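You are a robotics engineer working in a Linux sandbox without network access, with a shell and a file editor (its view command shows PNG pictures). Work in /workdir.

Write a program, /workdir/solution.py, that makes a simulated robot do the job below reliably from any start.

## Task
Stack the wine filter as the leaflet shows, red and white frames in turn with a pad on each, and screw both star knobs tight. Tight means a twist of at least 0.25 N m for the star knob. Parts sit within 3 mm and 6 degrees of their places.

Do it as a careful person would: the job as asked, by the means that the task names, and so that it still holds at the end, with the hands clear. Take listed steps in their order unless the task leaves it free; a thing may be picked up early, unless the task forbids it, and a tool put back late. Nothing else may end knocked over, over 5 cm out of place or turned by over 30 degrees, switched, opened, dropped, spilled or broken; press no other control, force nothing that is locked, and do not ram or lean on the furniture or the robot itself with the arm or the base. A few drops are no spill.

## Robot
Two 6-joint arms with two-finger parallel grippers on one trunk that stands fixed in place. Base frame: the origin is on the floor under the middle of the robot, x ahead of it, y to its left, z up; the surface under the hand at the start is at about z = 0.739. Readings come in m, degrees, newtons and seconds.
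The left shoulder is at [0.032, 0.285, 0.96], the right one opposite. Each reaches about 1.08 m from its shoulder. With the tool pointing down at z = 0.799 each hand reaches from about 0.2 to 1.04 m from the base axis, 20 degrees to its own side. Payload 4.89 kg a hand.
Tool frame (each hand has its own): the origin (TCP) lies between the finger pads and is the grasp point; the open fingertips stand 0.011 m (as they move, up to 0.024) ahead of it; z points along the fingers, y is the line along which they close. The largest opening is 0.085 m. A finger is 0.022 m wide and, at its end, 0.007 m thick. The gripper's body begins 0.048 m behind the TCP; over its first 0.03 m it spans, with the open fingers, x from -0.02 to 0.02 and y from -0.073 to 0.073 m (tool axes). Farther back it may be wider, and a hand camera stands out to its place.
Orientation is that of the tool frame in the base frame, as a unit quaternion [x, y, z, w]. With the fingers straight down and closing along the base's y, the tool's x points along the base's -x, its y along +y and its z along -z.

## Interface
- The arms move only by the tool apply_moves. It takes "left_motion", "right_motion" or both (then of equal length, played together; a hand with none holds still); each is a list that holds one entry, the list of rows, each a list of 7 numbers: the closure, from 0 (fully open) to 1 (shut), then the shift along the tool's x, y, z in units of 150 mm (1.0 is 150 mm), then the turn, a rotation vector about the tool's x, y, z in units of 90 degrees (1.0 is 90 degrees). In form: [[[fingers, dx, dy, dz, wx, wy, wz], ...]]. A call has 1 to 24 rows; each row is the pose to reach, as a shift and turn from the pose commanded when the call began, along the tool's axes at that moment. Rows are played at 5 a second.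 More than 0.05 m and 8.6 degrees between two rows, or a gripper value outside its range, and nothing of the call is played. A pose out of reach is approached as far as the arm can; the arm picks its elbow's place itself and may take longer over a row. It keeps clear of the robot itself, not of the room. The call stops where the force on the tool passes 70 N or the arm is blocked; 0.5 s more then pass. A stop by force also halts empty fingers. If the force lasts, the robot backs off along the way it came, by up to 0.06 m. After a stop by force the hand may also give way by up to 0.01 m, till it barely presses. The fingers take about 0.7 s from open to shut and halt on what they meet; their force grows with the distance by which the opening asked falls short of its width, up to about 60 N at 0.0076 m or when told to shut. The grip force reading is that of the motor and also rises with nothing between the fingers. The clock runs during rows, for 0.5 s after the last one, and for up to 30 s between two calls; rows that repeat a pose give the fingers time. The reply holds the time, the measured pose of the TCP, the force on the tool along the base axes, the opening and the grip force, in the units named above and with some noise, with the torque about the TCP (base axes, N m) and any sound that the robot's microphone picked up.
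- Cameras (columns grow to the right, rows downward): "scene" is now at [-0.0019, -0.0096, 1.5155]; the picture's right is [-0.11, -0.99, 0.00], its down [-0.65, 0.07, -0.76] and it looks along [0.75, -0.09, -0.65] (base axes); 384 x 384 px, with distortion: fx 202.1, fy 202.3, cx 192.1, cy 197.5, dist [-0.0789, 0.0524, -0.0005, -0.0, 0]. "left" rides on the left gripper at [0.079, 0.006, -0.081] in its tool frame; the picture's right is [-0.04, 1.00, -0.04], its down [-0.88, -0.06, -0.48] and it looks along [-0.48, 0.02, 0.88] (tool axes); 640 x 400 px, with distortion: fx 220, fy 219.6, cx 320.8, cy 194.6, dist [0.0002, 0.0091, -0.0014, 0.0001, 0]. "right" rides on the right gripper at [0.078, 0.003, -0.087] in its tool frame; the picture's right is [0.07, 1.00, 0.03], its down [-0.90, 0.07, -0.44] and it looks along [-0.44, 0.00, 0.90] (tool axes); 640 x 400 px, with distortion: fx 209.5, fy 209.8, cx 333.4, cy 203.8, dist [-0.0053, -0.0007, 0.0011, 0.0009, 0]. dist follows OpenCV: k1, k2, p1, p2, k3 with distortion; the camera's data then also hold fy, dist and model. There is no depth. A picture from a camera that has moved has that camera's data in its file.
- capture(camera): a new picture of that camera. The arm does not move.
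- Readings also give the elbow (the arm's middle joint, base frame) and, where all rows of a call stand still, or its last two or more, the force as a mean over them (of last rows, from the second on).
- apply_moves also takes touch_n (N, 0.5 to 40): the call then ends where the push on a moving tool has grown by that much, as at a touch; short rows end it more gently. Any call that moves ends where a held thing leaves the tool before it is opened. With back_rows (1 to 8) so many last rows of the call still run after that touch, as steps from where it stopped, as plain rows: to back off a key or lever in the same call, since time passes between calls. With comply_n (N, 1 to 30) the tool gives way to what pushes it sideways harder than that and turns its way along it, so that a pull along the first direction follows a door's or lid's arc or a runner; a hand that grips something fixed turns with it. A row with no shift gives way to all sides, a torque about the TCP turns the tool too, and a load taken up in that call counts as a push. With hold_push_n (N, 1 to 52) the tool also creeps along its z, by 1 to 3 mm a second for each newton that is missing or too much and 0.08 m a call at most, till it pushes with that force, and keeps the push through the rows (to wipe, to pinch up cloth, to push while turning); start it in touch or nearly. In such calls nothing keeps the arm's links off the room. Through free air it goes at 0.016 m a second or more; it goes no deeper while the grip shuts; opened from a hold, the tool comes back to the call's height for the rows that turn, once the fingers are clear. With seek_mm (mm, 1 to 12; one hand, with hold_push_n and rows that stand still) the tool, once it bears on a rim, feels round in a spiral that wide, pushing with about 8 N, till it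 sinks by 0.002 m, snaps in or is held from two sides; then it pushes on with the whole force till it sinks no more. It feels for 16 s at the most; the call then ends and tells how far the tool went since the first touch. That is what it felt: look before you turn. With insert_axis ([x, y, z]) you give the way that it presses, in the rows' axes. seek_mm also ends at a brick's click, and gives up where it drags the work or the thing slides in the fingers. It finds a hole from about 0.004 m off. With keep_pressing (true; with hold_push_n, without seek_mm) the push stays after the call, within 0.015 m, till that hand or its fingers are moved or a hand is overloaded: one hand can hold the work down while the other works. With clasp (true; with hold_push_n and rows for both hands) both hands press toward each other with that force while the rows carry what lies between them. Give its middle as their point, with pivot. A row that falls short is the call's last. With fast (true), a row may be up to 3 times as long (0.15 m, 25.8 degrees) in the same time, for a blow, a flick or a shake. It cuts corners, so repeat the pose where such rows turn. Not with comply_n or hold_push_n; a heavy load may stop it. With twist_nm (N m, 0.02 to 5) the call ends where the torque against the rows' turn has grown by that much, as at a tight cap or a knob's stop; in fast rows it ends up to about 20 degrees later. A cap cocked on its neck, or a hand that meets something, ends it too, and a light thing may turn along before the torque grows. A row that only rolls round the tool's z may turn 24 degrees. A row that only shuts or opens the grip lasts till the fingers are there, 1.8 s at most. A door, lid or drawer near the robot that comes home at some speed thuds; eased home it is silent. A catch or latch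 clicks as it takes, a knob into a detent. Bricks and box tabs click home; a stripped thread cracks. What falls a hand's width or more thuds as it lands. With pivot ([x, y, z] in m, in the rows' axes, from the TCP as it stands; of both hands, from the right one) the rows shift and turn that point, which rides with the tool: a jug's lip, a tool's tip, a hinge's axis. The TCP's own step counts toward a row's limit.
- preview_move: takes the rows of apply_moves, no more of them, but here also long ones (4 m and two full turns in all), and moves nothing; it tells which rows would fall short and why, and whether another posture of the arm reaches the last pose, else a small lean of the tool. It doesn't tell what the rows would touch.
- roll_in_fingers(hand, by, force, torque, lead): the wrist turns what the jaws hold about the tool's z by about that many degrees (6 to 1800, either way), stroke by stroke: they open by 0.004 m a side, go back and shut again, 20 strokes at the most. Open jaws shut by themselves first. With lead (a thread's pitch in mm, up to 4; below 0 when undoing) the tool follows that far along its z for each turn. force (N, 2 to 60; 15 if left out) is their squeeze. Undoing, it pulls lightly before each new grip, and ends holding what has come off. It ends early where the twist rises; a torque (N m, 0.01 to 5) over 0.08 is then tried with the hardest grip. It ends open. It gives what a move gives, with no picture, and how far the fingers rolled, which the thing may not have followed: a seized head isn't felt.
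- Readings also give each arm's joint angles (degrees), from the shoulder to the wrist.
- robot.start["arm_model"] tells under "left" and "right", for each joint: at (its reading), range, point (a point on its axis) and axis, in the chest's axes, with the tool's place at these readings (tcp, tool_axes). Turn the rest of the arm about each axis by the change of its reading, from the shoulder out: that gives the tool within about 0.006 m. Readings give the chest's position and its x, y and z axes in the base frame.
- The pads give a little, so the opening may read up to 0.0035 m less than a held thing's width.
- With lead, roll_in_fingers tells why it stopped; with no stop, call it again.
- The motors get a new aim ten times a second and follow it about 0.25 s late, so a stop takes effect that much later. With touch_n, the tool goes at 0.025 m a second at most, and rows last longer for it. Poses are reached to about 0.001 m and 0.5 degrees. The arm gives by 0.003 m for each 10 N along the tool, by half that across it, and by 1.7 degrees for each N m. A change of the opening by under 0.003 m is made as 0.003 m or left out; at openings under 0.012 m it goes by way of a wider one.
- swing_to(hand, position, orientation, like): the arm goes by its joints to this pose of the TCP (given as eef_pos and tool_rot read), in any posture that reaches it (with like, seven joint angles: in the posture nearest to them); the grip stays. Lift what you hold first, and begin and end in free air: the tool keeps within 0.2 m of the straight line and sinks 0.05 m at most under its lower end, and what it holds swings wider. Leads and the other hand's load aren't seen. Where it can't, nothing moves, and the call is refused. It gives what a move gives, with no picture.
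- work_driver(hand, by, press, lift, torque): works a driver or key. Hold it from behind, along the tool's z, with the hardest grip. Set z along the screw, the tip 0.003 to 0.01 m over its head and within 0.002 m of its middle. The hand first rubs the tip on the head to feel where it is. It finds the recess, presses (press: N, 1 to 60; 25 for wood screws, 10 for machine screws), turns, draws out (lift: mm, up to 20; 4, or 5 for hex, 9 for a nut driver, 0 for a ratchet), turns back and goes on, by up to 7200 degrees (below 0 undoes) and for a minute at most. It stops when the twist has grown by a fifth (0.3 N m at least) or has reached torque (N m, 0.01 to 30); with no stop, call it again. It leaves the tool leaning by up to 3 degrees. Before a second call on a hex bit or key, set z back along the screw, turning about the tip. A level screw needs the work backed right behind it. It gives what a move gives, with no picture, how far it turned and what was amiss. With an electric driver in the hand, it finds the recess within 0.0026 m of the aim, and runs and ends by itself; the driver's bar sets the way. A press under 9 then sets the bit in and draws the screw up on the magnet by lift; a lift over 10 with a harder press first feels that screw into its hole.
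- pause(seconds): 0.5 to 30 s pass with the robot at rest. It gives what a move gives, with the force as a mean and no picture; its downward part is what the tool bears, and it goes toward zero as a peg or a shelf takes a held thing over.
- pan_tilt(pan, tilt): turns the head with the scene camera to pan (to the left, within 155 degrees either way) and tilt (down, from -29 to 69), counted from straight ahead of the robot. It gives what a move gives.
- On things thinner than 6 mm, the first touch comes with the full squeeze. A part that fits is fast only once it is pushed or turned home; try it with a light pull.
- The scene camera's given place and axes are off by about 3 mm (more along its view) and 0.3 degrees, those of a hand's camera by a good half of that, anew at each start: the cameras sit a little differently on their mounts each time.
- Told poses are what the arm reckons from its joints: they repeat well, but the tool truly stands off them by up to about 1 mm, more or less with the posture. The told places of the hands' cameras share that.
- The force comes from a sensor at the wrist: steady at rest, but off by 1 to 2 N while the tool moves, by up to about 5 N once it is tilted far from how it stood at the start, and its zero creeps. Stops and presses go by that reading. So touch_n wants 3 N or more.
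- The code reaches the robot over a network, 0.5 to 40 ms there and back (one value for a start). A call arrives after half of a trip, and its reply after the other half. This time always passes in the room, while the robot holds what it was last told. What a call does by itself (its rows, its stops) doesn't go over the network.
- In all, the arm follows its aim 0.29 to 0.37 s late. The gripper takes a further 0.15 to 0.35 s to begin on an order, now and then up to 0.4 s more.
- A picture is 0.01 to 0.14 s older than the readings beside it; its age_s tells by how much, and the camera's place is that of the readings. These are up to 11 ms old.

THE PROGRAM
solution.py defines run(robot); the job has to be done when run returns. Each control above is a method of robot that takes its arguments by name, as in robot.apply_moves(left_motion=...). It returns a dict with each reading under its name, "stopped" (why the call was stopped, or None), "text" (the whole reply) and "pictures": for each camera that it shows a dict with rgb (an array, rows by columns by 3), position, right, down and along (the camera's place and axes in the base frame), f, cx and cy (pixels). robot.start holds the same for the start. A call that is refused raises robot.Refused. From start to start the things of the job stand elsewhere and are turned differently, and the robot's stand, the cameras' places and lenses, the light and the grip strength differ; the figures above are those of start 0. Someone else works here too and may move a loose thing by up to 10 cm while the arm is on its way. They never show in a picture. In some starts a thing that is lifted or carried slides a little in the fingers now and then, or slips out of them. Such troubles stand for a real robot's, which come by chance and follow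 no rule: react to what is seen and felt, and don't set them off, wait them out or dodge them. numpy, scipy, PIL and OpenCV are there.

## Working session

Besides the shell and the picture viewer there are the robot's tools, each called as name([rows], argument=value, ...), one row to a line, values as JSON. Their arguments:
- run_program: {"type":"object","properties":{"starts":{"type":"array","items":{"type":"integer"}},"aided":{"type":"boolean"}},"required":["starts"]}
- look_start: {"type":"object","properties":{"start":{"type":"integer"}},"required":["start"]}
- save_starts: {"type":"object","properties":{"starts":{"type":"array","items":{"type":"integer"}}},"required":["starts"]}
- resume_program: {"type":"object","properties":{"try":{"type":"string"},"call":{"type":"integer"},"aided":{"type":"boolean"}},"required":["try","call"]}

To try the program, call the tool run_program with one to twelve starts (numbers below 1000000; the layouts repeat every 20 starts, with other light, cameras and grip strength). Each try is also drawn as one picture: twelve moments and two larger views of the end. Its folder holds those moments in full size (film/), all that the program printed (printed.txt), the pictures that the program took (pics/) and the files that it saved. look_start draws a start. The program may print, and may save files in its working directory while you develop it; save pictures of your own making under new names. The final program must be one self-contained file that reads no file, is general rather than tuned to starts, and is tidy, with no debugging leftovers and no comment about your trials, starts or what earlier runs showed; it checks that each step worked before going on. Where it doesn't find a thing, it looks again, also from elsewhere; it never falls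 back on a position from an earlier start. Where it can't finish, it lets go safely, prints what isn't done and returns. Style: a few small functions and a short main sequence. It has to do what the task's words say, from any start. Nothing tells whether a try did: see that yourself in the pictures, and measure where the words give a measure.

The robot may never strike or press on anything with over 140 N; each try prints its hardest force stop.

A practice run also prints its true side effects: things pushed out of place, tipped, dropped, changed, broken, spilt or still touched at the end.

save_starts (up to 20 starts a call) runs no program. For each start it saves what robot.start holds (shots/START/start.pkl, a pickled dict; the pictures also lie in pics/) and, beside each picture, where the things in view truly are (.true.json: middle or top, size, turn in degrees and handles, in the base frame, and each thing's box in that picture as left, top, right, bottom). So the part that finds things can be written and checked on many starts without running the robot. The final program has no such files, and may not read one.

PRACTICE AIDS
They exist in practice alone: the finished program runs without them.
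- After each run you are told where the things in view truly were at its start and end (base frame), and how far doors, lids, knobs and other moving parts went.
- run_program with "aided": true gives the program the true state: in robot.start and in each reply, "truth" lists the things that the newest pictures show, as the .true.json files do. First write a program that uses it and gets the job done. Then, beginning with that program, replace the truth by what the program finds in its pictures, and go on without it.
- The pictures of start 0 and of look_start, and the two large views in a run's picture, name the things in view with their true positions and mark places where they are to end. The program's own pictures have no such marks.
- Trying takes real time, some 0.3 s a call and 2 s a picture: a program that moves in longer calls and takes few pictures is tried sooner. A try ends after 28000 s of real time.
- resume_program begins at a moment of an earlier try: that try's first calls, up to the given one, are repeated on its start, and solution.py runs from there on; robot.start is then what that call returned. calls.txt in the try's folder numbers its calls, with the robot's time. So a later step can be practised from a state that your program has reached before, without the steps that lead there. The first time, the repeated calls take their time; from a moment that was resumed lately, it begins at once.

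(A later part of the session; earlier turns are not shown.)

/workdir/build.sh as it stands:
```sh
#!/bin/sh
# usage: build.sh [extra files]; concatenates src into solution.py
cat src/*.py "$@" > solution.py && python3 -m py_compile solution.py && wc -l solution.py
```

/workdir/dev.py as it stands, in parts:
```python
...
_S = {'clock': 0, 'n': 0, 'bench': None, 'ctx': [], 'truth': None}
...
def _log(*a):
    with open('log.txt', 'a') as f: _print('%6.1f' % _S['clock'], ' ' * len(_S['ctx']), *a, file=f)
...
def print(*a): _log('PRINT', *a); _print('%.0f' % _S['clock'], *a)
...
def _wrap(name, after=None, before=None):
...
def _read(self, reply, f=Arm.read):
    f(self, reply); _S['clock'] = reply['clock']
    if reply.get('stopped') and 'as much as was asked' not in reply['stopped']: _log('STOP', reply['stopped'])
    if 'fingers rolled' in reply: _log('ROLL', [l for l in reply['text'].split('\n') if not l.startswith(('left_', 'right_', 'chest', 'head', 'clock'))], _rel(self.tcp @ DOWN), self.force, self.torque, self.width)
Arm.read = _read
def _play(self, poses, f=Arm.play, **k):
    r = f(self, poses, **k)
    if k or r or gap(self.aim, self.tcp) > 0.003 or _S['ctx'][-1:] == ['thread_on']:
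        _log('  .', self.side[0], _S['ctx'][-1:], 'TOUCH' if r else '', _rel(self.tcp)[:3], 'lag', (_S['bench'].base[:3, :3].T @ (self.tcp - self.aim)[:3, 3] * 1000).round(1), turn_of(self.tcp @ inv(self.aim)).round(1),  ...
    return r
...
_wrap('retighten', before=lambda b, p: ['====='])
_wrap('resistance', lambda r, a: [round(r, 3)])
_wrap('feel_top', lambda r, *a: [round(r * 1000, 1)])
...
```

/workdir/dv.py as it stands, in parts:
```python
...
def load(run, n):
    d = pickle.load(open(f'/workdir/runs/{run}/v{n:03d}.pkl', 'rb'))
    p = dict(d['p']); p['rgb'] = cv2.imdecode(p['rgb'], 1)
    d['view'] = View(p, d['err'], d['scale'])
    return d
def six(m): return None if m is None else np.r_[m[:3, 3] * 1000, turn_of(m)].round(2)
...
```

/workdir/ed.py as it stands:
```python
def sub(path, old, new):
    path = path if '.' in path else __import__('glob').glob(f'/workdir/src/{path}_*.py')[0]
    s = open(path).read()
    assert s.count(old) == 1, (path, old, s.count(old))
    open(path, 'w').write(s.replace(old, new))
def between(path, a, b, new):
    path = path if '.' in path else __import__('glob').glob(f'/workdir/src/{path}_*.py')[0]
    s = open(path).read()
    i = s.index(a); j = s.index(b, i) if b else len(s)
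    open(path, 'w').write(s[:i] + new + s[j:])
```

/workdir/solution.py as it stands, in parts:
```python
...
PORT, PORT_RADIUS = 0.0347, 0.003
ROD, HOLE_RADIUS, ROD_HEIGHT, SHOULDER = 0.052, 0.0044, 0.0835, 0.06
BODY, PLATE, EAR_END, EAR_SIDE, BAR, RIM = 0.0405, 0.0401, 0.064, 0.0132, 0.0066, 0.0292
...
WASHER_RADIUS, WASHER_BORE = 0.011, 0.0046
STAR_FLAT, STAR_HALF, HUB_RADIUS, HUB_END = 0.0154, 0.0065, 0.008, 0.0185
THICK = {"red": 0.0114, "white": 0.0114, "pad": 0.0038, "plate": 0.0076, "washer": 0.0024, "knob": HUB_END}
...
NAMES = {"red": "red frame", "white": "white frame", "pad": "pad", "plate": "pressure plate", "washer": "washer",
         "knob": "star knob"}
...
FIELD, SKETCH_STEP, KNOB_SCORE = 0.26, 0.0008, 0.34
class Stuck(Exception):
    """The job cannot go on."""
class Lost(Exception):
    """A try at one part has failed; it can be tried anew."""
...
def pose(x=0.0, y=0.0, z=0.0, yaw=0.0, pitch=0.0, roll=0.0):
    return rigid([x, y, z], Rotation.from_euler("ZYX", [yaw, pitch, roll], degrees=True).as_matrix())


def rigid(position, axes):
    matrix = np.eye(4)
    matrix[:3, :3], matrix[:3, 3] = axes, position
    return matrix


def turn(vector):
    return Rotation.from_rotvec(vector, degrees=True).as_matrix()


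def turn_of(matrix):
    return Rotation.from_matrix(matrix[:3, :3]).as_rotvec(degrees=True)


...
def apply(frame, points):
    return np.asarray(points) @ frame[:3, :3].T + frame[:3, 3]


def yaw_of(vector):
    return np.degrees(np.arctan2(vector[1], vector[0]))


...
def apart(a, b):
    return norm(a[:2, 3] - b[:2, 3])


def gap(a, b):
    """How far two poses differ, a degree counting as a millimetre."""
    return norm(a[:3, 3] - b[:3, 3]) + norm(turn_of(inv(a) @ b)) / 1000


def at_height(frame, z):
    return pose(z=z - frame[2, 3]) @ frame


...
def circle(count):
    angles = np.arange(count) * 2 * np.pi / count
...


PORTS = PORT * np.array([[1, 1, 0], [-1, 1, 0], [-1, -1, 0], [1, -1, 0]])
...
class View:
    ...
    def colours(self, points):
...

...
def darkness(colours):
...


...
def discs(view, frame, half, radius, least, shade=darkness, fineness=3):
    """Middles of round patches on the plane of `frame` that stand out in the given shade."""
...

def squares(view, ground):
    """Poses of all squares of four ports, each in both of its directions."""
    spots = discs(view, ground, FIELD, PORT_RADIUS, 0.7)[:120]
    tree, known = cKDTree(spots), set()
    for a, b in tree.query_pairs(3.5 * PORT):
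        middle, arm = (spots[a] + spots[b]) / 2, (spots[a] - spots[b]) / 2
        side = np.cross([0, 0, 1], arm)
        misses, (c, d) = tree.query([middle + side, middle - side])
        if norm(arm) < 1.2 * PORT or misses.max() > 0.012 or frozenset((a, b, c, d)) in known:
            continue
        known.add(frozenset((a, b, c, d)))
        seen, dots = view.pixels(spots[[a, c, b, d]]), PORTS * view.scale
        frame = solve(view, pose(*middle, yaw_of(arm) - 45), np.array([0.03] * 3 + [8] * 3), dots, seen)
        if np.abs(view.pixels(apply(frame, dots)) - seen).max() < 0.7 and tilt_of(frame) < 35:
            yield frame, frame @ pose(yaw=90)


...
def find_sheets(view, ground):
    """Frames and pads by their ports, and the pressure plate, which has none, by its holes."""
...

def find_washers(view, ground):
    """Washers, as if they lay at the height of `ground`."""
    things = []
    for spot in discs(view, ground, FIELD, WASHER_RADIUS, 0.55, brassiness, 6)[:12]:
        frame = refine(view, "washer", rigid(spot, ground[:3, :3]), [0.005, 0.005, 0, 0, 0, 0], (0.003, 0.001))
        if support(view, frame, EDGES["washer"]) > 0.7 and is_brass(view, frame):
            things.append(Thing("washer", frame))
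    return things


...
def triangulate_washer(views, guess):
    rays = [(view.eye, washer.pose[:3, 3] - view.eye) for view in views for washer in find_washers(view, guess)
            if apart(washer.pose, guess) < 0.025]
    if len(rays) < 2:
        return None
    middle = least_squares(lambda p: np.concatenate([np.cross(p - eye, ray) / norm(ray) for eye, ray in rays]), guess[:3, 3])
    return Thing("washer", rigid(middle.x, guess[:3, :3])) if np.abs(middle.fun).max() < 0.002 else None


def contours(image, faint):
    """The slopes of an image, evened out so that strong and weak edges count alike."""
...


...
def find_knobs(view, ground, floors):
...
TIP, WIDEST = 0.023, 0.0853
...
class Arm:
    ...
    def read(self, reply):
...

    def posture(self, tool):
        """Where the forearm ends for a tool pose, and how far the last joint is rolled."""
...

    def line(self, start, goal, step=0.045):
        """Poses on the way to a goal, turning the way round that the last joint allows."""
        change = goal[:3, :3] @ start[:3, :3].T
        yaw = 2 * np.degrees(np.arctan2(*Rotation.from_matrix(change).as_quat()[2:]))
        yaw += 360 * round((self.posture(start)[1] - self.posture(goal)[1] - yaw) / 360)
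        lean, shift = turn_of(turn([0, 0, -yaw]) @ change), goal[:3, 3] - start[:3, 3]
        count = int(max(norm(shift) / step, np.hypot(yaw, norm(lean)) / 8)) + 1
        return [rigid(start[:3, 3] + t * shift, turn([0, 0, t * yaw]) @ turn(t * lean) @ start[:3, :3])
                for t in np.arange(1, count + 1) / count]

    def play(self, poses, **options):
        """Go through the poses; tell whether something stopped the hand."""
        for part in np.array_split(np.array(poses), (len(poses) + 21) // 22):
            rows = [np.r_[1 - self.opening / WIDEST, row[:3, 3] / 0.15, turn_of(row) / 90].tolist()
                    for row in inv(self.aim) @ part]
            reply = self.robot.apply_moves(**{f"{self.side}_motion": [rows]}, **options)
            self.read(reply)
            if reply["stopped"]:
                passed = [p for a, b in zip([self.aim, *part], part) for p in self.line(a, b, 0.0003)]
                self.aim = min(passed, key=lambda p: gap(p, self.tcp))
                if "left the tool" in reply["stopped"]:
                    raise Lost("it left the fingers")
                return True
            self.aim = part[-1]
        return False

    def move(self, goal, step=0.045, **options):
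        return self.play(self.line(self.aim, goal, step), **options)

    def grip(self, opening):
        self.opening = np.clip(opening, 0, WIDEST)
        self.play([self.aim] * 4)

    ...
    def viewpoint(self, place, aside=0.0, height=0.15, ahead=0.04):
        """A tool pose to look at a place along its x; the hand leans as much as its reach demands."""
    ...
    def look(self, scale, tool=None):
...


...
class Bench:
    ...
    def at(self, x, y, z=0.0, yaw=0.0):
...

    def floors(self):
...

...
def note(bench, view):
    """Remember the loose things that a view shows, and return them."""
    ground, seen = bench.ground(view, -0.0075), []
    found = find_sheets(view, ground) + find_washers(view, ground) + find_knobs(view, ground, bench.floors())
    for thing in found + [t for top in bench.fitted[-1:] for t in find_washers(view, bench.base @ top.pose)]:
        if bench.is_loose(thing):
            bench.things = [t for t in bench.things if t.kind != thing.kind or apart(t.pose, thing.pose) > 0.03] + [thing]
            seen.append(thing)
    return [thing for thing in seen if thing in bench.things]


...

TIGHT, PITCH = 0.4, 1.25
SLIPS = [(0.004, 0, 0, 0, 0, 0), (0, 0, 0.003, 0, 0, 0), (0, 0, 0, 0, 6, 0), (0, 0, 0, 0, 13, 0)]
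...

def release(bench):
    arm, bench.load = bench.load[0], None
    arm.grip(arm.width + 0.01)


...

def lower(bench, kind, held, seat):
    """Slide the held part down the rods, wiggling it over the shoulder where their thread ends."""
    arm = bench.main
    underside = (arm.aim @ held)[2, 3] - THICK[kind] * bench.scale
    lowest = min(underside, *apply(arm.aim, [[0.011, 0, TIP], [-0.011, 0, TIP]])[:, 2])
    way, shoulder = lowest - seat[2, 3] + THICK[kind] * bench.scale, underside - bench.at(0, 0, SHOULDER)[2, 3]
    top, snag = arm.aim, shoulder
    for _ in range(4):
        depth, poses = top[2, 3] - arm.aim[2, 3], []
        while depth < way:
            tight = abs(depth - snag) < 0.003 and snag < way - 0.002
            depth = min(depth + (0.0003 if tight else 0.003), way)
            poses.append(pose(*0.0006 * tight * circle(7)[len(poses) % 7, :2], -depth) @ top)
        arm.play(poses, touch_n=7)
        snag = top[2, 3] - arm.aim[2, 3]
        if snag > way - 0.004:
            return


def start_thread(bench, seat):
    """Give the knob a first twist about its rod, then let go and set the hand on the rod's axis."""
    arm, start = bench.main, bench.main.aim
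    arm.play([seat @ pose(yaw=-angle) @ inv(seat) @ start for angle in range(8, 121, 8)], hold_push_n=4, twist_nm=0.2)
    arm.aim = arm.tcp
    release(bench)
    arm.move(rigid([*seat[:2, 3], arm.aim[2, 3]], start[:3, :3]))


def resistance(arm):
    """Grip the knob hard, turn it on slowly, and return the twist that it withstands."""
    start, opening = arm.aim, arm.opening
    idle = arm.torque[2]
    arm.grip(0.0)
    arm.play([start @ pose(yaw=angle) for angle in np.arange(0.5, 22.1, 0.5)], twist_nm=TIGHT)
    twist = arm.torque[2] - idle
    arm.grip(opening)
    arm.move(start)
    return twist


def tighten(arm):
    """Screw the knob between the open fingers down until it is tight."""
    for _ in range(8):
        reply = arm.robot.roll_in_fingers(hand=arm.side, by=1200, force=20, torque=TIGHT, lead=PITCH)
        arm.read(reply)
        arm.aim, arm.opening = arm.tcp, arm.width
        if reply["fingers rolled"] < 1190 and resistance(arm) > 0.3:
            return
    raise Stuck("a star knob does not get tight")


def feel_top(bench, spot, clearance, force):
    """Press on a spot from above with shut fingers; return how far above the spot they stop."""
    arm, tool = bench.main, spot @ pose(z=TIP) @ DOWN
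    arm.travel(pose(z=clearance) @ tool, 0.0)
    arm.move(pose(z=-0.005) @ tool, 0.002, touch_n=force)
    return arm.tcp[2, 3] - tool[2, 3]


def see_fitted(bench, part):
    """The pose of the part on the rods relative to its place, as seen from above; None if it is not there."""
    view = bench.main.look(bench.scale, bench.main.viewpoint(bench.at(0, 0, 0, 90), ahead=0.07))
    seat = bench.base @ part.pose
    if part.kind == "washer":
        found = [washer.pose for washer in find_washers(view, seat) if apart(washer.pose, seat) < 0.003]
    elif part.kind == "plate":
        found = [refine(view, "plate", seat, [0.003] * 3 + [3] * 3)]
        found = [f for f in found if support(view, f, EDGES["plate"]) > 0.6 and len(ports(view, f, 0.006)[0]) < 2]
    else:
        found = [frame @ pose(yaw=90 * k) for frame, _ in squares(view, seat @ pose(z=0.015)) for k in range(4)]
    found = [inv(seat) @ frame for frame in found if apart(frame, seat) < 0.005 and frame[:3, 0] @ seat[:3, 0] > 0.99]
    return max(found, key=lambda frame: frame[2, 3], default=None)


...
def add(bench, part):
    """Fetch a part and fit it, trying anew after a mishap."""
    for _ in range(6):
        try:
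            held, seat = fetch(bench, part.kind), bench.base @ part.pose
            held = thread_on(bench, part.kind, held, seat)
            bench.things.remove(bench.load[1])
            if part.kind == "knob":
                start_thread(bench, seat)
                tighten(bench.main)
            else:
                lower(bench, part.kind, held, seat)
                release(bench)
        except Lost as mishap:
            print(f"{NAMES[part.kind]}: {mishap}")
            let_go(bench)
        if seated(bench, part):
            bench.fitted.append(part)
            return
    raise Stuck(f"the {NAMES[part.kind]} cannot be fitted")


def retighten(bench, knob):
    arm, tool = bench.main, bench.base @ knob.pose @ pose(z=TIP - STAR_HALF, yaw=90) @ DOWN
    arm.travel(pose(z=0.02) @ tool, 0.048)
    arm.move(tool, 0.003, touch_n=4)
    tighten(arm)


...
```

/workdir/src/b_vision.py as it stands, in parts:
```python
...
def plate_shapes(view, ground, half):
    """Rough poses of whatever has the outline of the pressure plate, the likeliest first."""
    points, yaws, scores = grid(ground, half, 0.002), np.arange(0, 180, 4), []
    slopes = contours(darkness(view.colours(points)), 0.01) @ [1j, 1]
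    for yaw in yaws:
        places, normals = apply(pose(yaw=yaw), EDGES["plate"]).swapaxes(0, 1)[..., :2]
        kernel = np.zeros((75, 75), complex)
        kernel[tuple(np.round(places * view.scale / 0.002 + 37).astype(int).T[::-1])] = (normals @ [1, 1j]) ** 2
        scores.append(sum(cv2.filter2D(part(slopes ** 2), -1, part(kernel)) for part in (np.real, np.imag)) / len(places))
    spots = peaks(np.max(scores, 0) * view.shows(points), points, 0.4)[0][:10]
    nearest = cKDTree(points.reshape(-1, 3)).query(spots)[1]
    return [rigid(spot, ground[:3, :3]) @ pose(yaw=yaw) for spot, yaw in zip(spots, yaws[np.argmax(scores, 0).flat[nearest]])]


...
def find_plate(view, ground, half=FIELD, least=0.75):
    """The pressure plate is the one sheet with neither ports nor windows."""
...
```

```bash
cd /workdir; python3 - <<'EOF'
from ed import *
sub('a', '0.0835, 0.06', '0.0835, 0.0615')
sub('b', '''    slopes = contours(darkness(view.colours(points)), 0.01) @ [1j, 1]
''', '''    slants = np.complex64(contours(darkness(view.colours(points)), 0.01) @ [1j, 1]) ** 2
''')
sub('b', 'part(slopes ** 2)', 'part(slants)')
sub('b', '(75, 75), complex)', '(75, 75), np.complex64)')
sub('c', 'def find_washers(view, ground):', 'def find_washers(view, ground, half=FIELD):')
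sub('c', 'discs(view, ground, FIELD, WASHER_RADIUS', 'discs(view, ground, half, WASHER_RADIUS')
sub('c', '''for washer in find_washers(view, guess)
            if apart(washer.pose, guess) < 0.025]''', '''for washer in find_washers(view, guess, 0.022)]''')
between('d', '    def line(', '    def move(', '''    def line(self, start, goal, step=0.045):
        """Poses on the way to a goal, rolling the way round that the last joint allows."""
        change = start[:3, :3].T @ goal[:3, :3]
        roll = 2 * np.degrees(np.arctan2(*Rotation.from_matrix(change).as_quat()[2:]))
        roll += 360 * round((self.posture(goal)[1] - self.posture(start)[1] - roll) / 360)
        lean, shift = turn_of(change @ turn([0, 0, -roll])), goal[:3, 3] - start[:3, 3]
        count = int(max(norm(shift) / step, np.hypot(roll, norm(lean)) / 8)) + 1
        return [rigid(start[:3, 3] + t * shift, start[:3, :3] @ turn(t * lean) @ turn([0, 0, t * roll]))
                for t in np.arange(1, count + 1) / count]

    def play(self, poses, **options):
        """Go through the poses; return why the hand stopped short, or an empty text."""
        for part in np.array_split(np.array(poses), (len(poses) + 21) // 22):
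            rows = [np.r_[1 - self.opening / WIDEST, row[:3, 3] / 0.15, turn_of(row) / 90].tolist()
                    for row in inv(self.aim) @ part]
            reply = self.robot.apply_moves(**{f"{self.side}_motion": [rows]}, **options)
            self.read(reply)
            start, self.aim, stop = self.aim, part[-1], reply["stopped"] or ""
            if "row's line" in stop:
                way = (self.aim - start)[:3, 3]
                self.aim = pose(*way * (way @ (self.tcp - self.aim)[:3, 3]) / (way @ way)) @ self.aim
            elif stop or gap(self.aim, self.tcp) > 0.012:
                self.aim, stop = self.tcp, stop or "out of reach"
            elif "hold_push_n" in options:
                self.aim = at_height(self.aim, self.tcp[2, 3])
            if "left the tool" in stop:
                raise Lost("it left the fingers")
            if stop:
                return stop
        return ""

''')
sub('e', '''    found = find_sheets(view, ground) + find_washers(view, ground) + find_knobs(view, ground, bench.floors())
    for thing in found + [t for top in bench.fitted[-1:] for t in find_washers(view, bench.base @ top.pose)]:
''', '''    for thing in (*find_sheets(view, ground), *find_plate(view, ground), *find_knobs(view, ground, bench.floors()),
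                  *find_washers(view, ground), *find_washers(view, bench.at(0, 0, 0.07), 0.06)):
''')
between('g', 'def lower', 'def start_thread', '''def lower(bench, kind, held, seat):
    """Slide the held part down the rods. If it catches on the shoulder under their thread, stir it under a light push."""
    arm = bench.main
    underside = (arm.aim @ held)[2, 3] - THICK[kind] * bench.scale
    lowest = min(underside, *apply(arm.aim, [[0.011, 0, TIP], [-0.011, 0, TIP]])[:, 2])
    goal = pose(z=seat[2, 3] - THICK[kind] * bench.scale - lowest) @ arm.aim
    shoulder = pose(z=bench.at(0, 0, SHOULDER)[2, 3] - underside) @ arm.aim
    if goal[2, 3] < shoulder[2, 3] - 0.0015:
        arm.move(pose(z=0.004) @ shoulder, 0.003, touch_n=5)
        for radius in (0.0007, 0.001, 0.0013, 0.0016, 0.001, 0.0013):
            if not arm.move(pose(z=-0.003) @ shoulder, 0.0008, touch_n=3) or arm.tcp[2, 3] < shoulder[2, 3] - 0.0018:
                break
            stir(arm, arm.aim @ held, radius)
    arm.move(goal, 0.003, touch_n=6)


def stir(arm, middle, radius):
    """Circle three times under a light push, turning to and fro about a middle."""
    start = arm.aim
    arm.play([pose(*radius * circle(7)[k % 7, :2], -0.0013) @ middle @ pose(yaw=0.5 * np.sin(0.3 * k)) @ inv(middle) @ start
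              for k in range(21)] + [pose(z=-0.0013) @ start])


''')
sub('g', '''    arm.aim = arm.tcp
    release(bench)''', '''    release(bench)''')
between('g', 'def resistance', 'def feel_top', '''def spin(arm):
    """Run the knob down its thread in the fingers; tell whether it has begun to resist."""
    start = arm.aim
    reply = arm.robot.roll_in_fingers(hand=arm.side, by=840, force=12, torque=0.08, lead=PITCH)
    arm.read(reply)
    arm.aim, arm.opening = arm.tcp, AROUND_KNOB
    arm.move(rigid(arm.aim[:3, 3], start[:3, :3]))
    return bool(reply["stopped"])


def wrench(arm):
    """Give the knob a short, slow turn, bearing down so that the filter cannot turn along; return the twist reached."""
    start, idle = arm.aim, arm.torque[2]
    arm.grip(0.0)
    growth = float(np.clip(TIGHT - arm.torque[2] + idle, 0.1, 0.6))
    stop = arm.play([start @ pose(yaw=0.8 * max(k, 0)) for k in range(-3, 19)], hold_push_n=25, twist_nm=growth)
    twist = TIGHT if "torque grew" in stop else arm.torque[2] - idle
    arm.grip(AROUND_KNOB)
    arm.move(start)
    return twist


def tighten(arm, loose):
    """Screw the knob between the open fingers down until it is tight."""
    for _ in range(20):
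        twist = wrench(arm) if not loose or spin(arm) else 0.0
        if twist > 0.32:
            return
        loose = twist < 0.05
    raise Stuck("a star knob does not get tight")


''')
between('g', 'def see_fitted', 'def add', '''def see_fitted(bench, part, within=0.005):
    """The pose of the part on the rods relative to its place, as seen from above; None if it is not there."""
    view, seat = bench.main.look(bench.scale, bench.main.viewpoint(bench.at(0, 0, 0, 90))), bench.base @ part.pose
    if part.kind == "washer":
        found = [washer.pose for washer in find_washers(view, seat, 0.01) if apart(washer.pose, seat) < 0.003]
    elif part.kind == "plate":
        found = [plate.pose for plate in find_plate(view, seat, 0.1, 0.5)]
    else:
        found = [frame for z in (0, 0.03, 0.06) for frame, _ in squares(view, seat @ pose(z=z), 0.06)]
    found = [inv(seat) @ frame @ pose(yaw=90 * k) for frame in found for k in range(4) if apart(frame, seat) < within]
    return max((off for off in found if off[0, 0] > 0.75), key=lambda off: off[2, 3], default=None)


def follow(bench, off):
    """Take it that the base has slid if a part on the rods lies farther off than its play allows."""
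    if off is not None and norm((apply(off, PORTS) - PORTS)[:, :2], axis=1).max() > 0.0012:
        bench.base = bench.base @ pose(*off[:2, 3], 0, yaw_of(off[:3, 0]))


def seated(bench, part):
    """Whether a part lies in its place. One that has caught on the rods is worked down from its high end."""
    if part.kind == "knob":
        follow(bench, see_fitted(bench, next(p for p in bench.fitted if p.kind == "plate"), 0.03))
        return abs(feel_top(bench, bench.base @ part.pose @ pose(z=STAR_HALF), 0.02, 3)) < 0.003
    for _ in range(6):
        off = see_fitted(bench, part)
        if off is None or off[2, 3] < -0.0025:
            return False
        if off[2, 3] < 0.002:
            follow(bench, None if part.kind == "washer" else off)
            return True
        feel_top(bench, bench.base @ part.pose @ pose(np.clip(off[2, 0], -0.018, 0.018)), off[2, 3] + 0.03, 8)
        stir(bench.main, bench.main.aim, 0.0012)
    raise Stuck(f"the {NAMES[part.kind]} is caught on the rods")


''')
sub('g', 'tighten(bench.main)', 'tighten(bench.main, loose=True)')
sub('g', '''    tighten(arm)
''', '''    tighten(arm, loose=False)
''')
sub('g', '@ tool, 0.048)', '@ tool, AROUND_KNOB)')
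sub('g', 'TIGHT, PITCH = 0.4, 1.25', 'TIGHT, PITCH, AROUND_KNOB = 0.4, 1.25, 0.048')
sub('b', 'def squares(view, ground):', 'def squares(view, ground, half=FIELD):')
sub('b', 'discs(view, ground, FIELD, PORT_RADIUS, 0.7)', 'discs(view, ground, half, PORT_RADIUS, 0.7)')
sub('dev.py', "_wrap('resistance', lambda r, a: [round(r, 3)])", "_wrap('wrench', lambda r, a: [round(r, 3)])\n_wrap('stir', lambda r, *a: [a[2]])")
sub('dev.py', "    f(self, reply); _S['clock'] = reply['clock']\n", "    f(self, reply); _S['clock'] = reply['clock']\n    extra = [l for l in reply.get('text', '').split('\\n') if l.strip() and not l.startswith(('left_', 'right_', 'chest', 'head', 'clock', 'stopped', 'fingers rolled', 'strokes'))]\n    if extra and reply['clock'] > 0: _log('TEXT', extra)\n")
sub('dev.py', "'TOUCH' if r else ''", "'SHORT' if r == 'out of reach' else 'TOUCH' if r else ''")
EOF
./build.sh dev.py; cat > chk.py <<'EOF'
# crude undefined-name check
import ast, builtins, sys
t = ast.parse(open('/workdir/solution.py').read())
defined = set(dir(builtins)); used = {}
for n in ast.walk(t):
    if isinstance(n, (ast.FunctionDef, ast.ClassDef)): defined.add(n.name)
    elif isinstance(n, ast.arg): defined.add(n.arg)
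    elif isinstance(n, ast.alias): defined.add((n.asname or n.name).split('.')[0])
    elif isinstance(n, ast.ExceptHandler) and n.name: defined.add(n.name)
    elif isinstance(n, ast.Name): (defined.add(n.id) if isinstance(n.ctx, ast.Store) else used.setdefault(n.id, n.lineno))
print('undefined', {k: v for k, v in used.items() if k not in defined})
top = [x.id for n in t.body if isinstance(n, ast.Assign) for x in ast.walk(n.targets[0]) if isinstance(x, ast.Name)] + [n.name for n in t.body if isinstance(n, (ast.FunctionDef, ast.ClassDef))]
print('unused', [k for k in top if k not in used])
EOF
python3 chk.py; python3 - <<'EOF'
from dv import *
for run,n,z in (('013_start49',62,.0684),('013_start49',68,.0684),('013_start49',74,.0684),('011_start2',136,.0684)):
    d=load(run,n); s=d['base']@pose(z=z*d['scale']); print(d['ctx'],[six(inv(s)@p.pose) for p in find_plate(d['view'],s,.1,.5)],[six(inv(s)@p.pose) for p in find_washers(d['view'],s@pose(ROD*d['scale'],0,.0024),.01)])
d=load('011_start2',108); s=d['base']@pose(z=.0608)
for z in (0,.03,.06): print([six(inv(s)@f) for f,_ in squares(d['view'],s@pose(z=z),.06)])
EOF
```

```text
1163 solution.py
undefined {}
unused []
['add', 'seated', 'see_fitted'] [array([-0.34,  0.43, -1.81, -0.01, -0.12,  0.1 ])] []
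['add', 'seated', 'see_fitted'] [array([-0.37,  0.56, -1.88,  0.04, -0.11,  0.12])] [array([53.17, -1.01,  2.4 ,  0.  ,  0.  , -0.  ])]
['add', 'seated', 'see_fitted'] [array([-0.23,  0.76, -1.69, -0.41, -0.37,  0.1 ])] [array([53.43, -0.85,  2.4 ,  0.  ,  0.  , -0.  ])]
['add', 'seated', 'see_fitted'] [array([ 1.37,  0.15, -0.74,  0.89,  0.39, -0.17])] [array([52.74, -2.9 ,  2.4 ,  0.  ,  0.  , -0.  ])]
[array([   1.5 ,   -0.56,    4.49,    0.47,   -0.1 , -179.75])]
[]
[]
```

```bash
cd /workdir; python3 - <<'EOF'
from ed import *
sub('g','off[2, 3] < -0.0025','off[2, 3] < -0.6 * THICK[part.kind]')
EOF
./build.sh dev.py; cat > sm.py <<'EOF'
# summary of dev logs: sm.py 014
import sys, glob, re
for d in sorted(glob.glob(f'/workdir/runs/{sys.argv[1]}*')):
    out = []; cur = None
    for l in open(d + '/log.txt'):
        m = re.search(r'add> ===== (\d+) (\w+)', l)
        if m: out.append(' ' + m.group(2)[:2] + ':')
        elif 'retighten>' in l: out.append(' re:')
        elif ' calibrate v' in l: out.append(l.split()[3][0] + re.search(r'scale (\S+)', l).group(1)[:5])
        elif ' survey v' in l: out.append('S')
        elif "['thread_on'] TOUCH" in l: out.append('t')
        elif "['put_down'] " in l: out.append('R')
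        elif ' stir ' in l: out.append('s')
        elif "['feel_top']" in l: out.append('f')
        elif 'SHORT' in l: out.append('!')
        elif 'ROLL' in l: out.append('o')
        elif ' wrench ' in l: out.append('W' if float(l.split()[-1]) > 0.32 else 'w')
        elif re.search(r'examine .* None', l): out.append('?')
        elif 'PRINT' in l: out.append('{%s %s}' % (l.split()[0], l.split(':', 1)[1].strip()[:38]))
        elif 'CRASH' in l or 'LOGERR' in l: out.append('CRASH')
        elif ' END ' in l: out.append(' END ' + l.split()[0])
    print(d.split('/')[-1], ''.join(out))
EOF
```

```text
1163 solution.py
```

run_program(starts=[42,43,49], aided=true)

```text
start 42: the program ran to its end; ended at 1723 s after 659 calls; force stops 0; side effects: none; picture: runs/014_start42/film.png
truly, at the start (base frame, m): red filter frame middle [0.485, 0.377, 0.756], turned 16.0 degrees; filter pad middle [0.574, 0.218, 0.764], turned -5.0 degrees; white filter frame middle [0.78, -0.367, 0.756], turned 74.0 degrees; filter pad middle [0.613, -0.197, 0.764], turned 0.0 degrees; red filter frame middle [0.758, 0.373, 0.759], turned 91.0 degrees; filter pad middle [0.725, 0.233, 0.764], turned -169.0 degrees; white filter frame middle [0.569, -0.391, 0.754], turned 178.0 degrees; filter pad middle [0.765, -0.183, 0.764], turned -153.0 degrees; pressure plate middle [0.764, 0.007, 0.765], turned -43.0 degrees; washer middle [0.664, 0.149, 0.762], turned 128.0 degrees; washer middle [0.688, -0.101, 0.762], turned 87.0 degrees; star knob middle [0.519, 0.0, 0.756], turned -58.0 degrees; star knob middle [0.477, -0.093, 0.756], turned 62.0 degrees; filter base middle [0.628, 0.016, 0.804], turned -84.0 degrees; wine filter leaflet middle [0.931,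 0.078, 0.876], turned -81.0 degrees; grey plastic board middle [0.67, 0.02, 0.753], turned -84.0 degrees
truly, at the end (base frame, m): red filter frame middle [0.64, 0.014, 0.776], turned -85.0 degrees; filter pad middle [0.64, 0.015, 0.783], turned 95.0 degrees; white filter frame middle [0.639, 0.015, 0.821], turned 95.0 degrees; filter pad middle [0.64, 0.016, 0.799], turned 96.0 degrees; red filter frame middle [0.64, 0.014, 0.806], turned -85.0 degrees; filter pad middle [0.639, 0.015, 0.814], turned -85.0 degrees; white filter frame middle [0.639, 0.014, 0.791], turned -85.0 degrees; filter pad middle [0.639, 0.015, 0.829], turned 95.0 degrees; pressure plate middle [0.64, 0.015, 0.843], turned -85.0 degrees; washer middle [0.644, -0.037, 0.839], turned 122.0 degrees; washer middle [0.635, 0.068, 0.839], turned 82.0 degrees; star knob middle [0.644, -0.037, 0.853], turned -67.0 degrees; star knob middle [0.635, 0.067, 0.853], turned -9.0 degrees
868 star knob: it left the fingers
1117 star knob: it does not come to lie so that it can be fitted
1201 star knob: it left the fingers

start 43: the program ran to its end; ended at 1318 s after 546 calls; force stops 0; side effects: none; picture: runs/014_start43/film.png
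truly, at the start (base frame, m): red filter frame middle [0.639, 0.539, 0.752], turned -46.0 degrees; filter pad middle [0.672, 0.39, 0.758], turned -9.0 degrees; white filter frame middle [1.01, -0.156, 0.748], turned -77.0 degrees; filter pad middle [0.728, -0.027, 0.758], turned -16.0 degrees; red filter frame middle [0.822, 0.593, 0.75], turned 42.0 degrees; filter pad middle [0.824, 0.421, 0.758], turned 11.0 degrees; white filter frame middle [0.752, -0.169, 0.752], turned -164.0 degrees; filter pad middle [0.89, -0.006, 0.758], turned 12.0 degrees; pressure plate middle [0.878, 0.129, 0.759], turned -87.0 degrees; washer middle [0.773, 0.322, 0.755], turned -74.0 degrees; washer middle [0.809, 0.068, 0.755], turned -99.0 degrees; star knob middle [0.673, 0.311, 0.759], turned -144.0 degrees; star knob middle [0.669, 0.044, 0.759], turned -142.0 degrees; filter base middle [0.736, 0.19, 0.798], turned -81.0 degrees; grey plastic board middle [0.779, 0.197, 0.746], turned -81.0 degrees
truly, at the end (base frame, m): red filter frame middle [0.744, 0.192, 0.769], turned -83.0 degrees; filter pad middle [0.745, 0.191, 0.777], turned 98.0 degrees; white filter frame middle [0.744, 0.191, 0.815], turned 98.0 degrees; filter pad middle [0.745, 0.192, 0.792], turned 97.0 degrees; red filter frame middle [0.744, 0.191, 0.8], turned -82.0 degrees; filter pad middle [0.745, 0.191, 0.808], turned 98.0 degrees; white filter frame middle [0.744, 0.19, 0.785], turned 98.0 degrees; filter pad middle [0.745, 0.191, 0.823], turned -82.0 degrees; pressure plate middle [0.745, 0.191, 0.837], turned -82.0 degrees; star knob middle [0.752, 0.139, 0.848], turned 69.0 degrees; star knob middle [0.737, 0.244, 0.848], turned 62.0 degrees
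288 red frame: the grasp missed

start 49: the program ran to its end; ended at 917 s after 446 calls; force stops 0; side effects: none; picture: runs/014_start49/film.png
truly, at the start (base frame, m): red filter frame middle [0.751, 0.238, 0.751], turned 94.0 degrees; filter pad middle [0.767, 0.045, 0.759], turned -30.0 degrees; white filter frame middle [0.761, -0.565, 0.751], turned 82.0 degrees; filter pad middle [0.658, -0.366, 0.759], turned 148.0 degrees; red filter frame middle [0.976, 0.13, 0.753], turned -25.0 degrees; filter pad middle [0.922, 0.011, 0.759], turned -33.0 degrees; white filter frame middle [0.56, -0.531, 0.75], turned 111.0 degrees; filter pad middle [0.82, -0.402, 0.759], turned 161.0 degrees; pressure plate middle [0.886, -0.207, 0.76], turned 40.0 degrees; washer middle [0.833, -0.054, 0.756], turned -103.0 degrees; washer middle [0.774, -0.304, 0.756], turned -70.0 degrees; star knob middle [0.602, -0.079, 0.751], turned -131.0 degrees; star knob middle [0.641, -0.258, 0.76], turned -163.0 degrees; filter base middle [0.748, -0.166, 0.8], turned -104.0 degrees; grey plastic board middle [0.79, -0.176, 0.747], turned -104.0 degrees
truly, at the end (base frame, m): red filter frame middle [0.711, -0.131, 0.771], turned 79.0 degrees; filter pad middle [0.712, -0.131, 0.794], turned -102.0 degrees; white filter frame middle [0.711, -0.132, 0.818], turned -101.0 degrees; filter pad middle [0.712, -0.132, 0.779], turned 79.0 degrees; red filter frame middle [0.711, -0.131, 0.802], turned -102.0 degrees; filter pad middle [0.8, -0.186, 0.765], turned 82.0 degrees; white filter frame middle [0.711, -0.131, 0.787], turned -101.0 degrees; filter pad middle [0.711, -0.131, 0.81], turned 78.0 degrees; pressure plate middle [0.841, -0.164, 0.76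], turned 42.0 degrees; washer middle [0.782, -0.014, 0.756], turned -101.0 degrees; star knob middle [0.582, -0.073, 0.751], turned -118.0 degrees; star knob middle [0.599, -0.226, 0.76], turned -161.0 degrees
913 Stopped: the pad cannot be fitted. Not done: pad, pressure plate, washer, washer, star knob, star knob
```

```bash
cd /workdir && python3 sm.py 014 && wc -l src/*.py
```

```text
014_start42 l0.998S re: pa: wh:Rs pa: re:s pa: wh:R pa: pl: wa: wa: kn:tooo!wwWCRASHf kn:{868.3 it left the fingers}CRASHf?RRRRRR{1117.0 it does not come to lie so that it can}CRASHfR{1201.0 it left the fingers}CRASHfRRRRtttttttttttooo!wwWCRASHf re:!wwW re:!wW! END 1723.1
014_start43 l1.012S re: pa: wh: pa: re:{288.5 the grasp missed}? pa: wh:R pa: pl: wa: wa:tt kn:tooo!wwwW!CRASHf kn:ttttttttttttttttttttttttttttttttttttooo!wowW!CRASHf re:!wW re:W END 1318.3
014_start49 r1.038S re:R pa: wh: pa: re:R pa: wh: pa:SSSSS{913.2 the pad cannot be fitted. Not done: pa} END 917.1
  136 src/a_geom.py
  206 src/b_vision.py
   84 src/c_small.py
  121 src/d_move.py
  159 src/e_bench.py
  121 src/f_plan.py
  259 src/g_job.py
 1086 total
```

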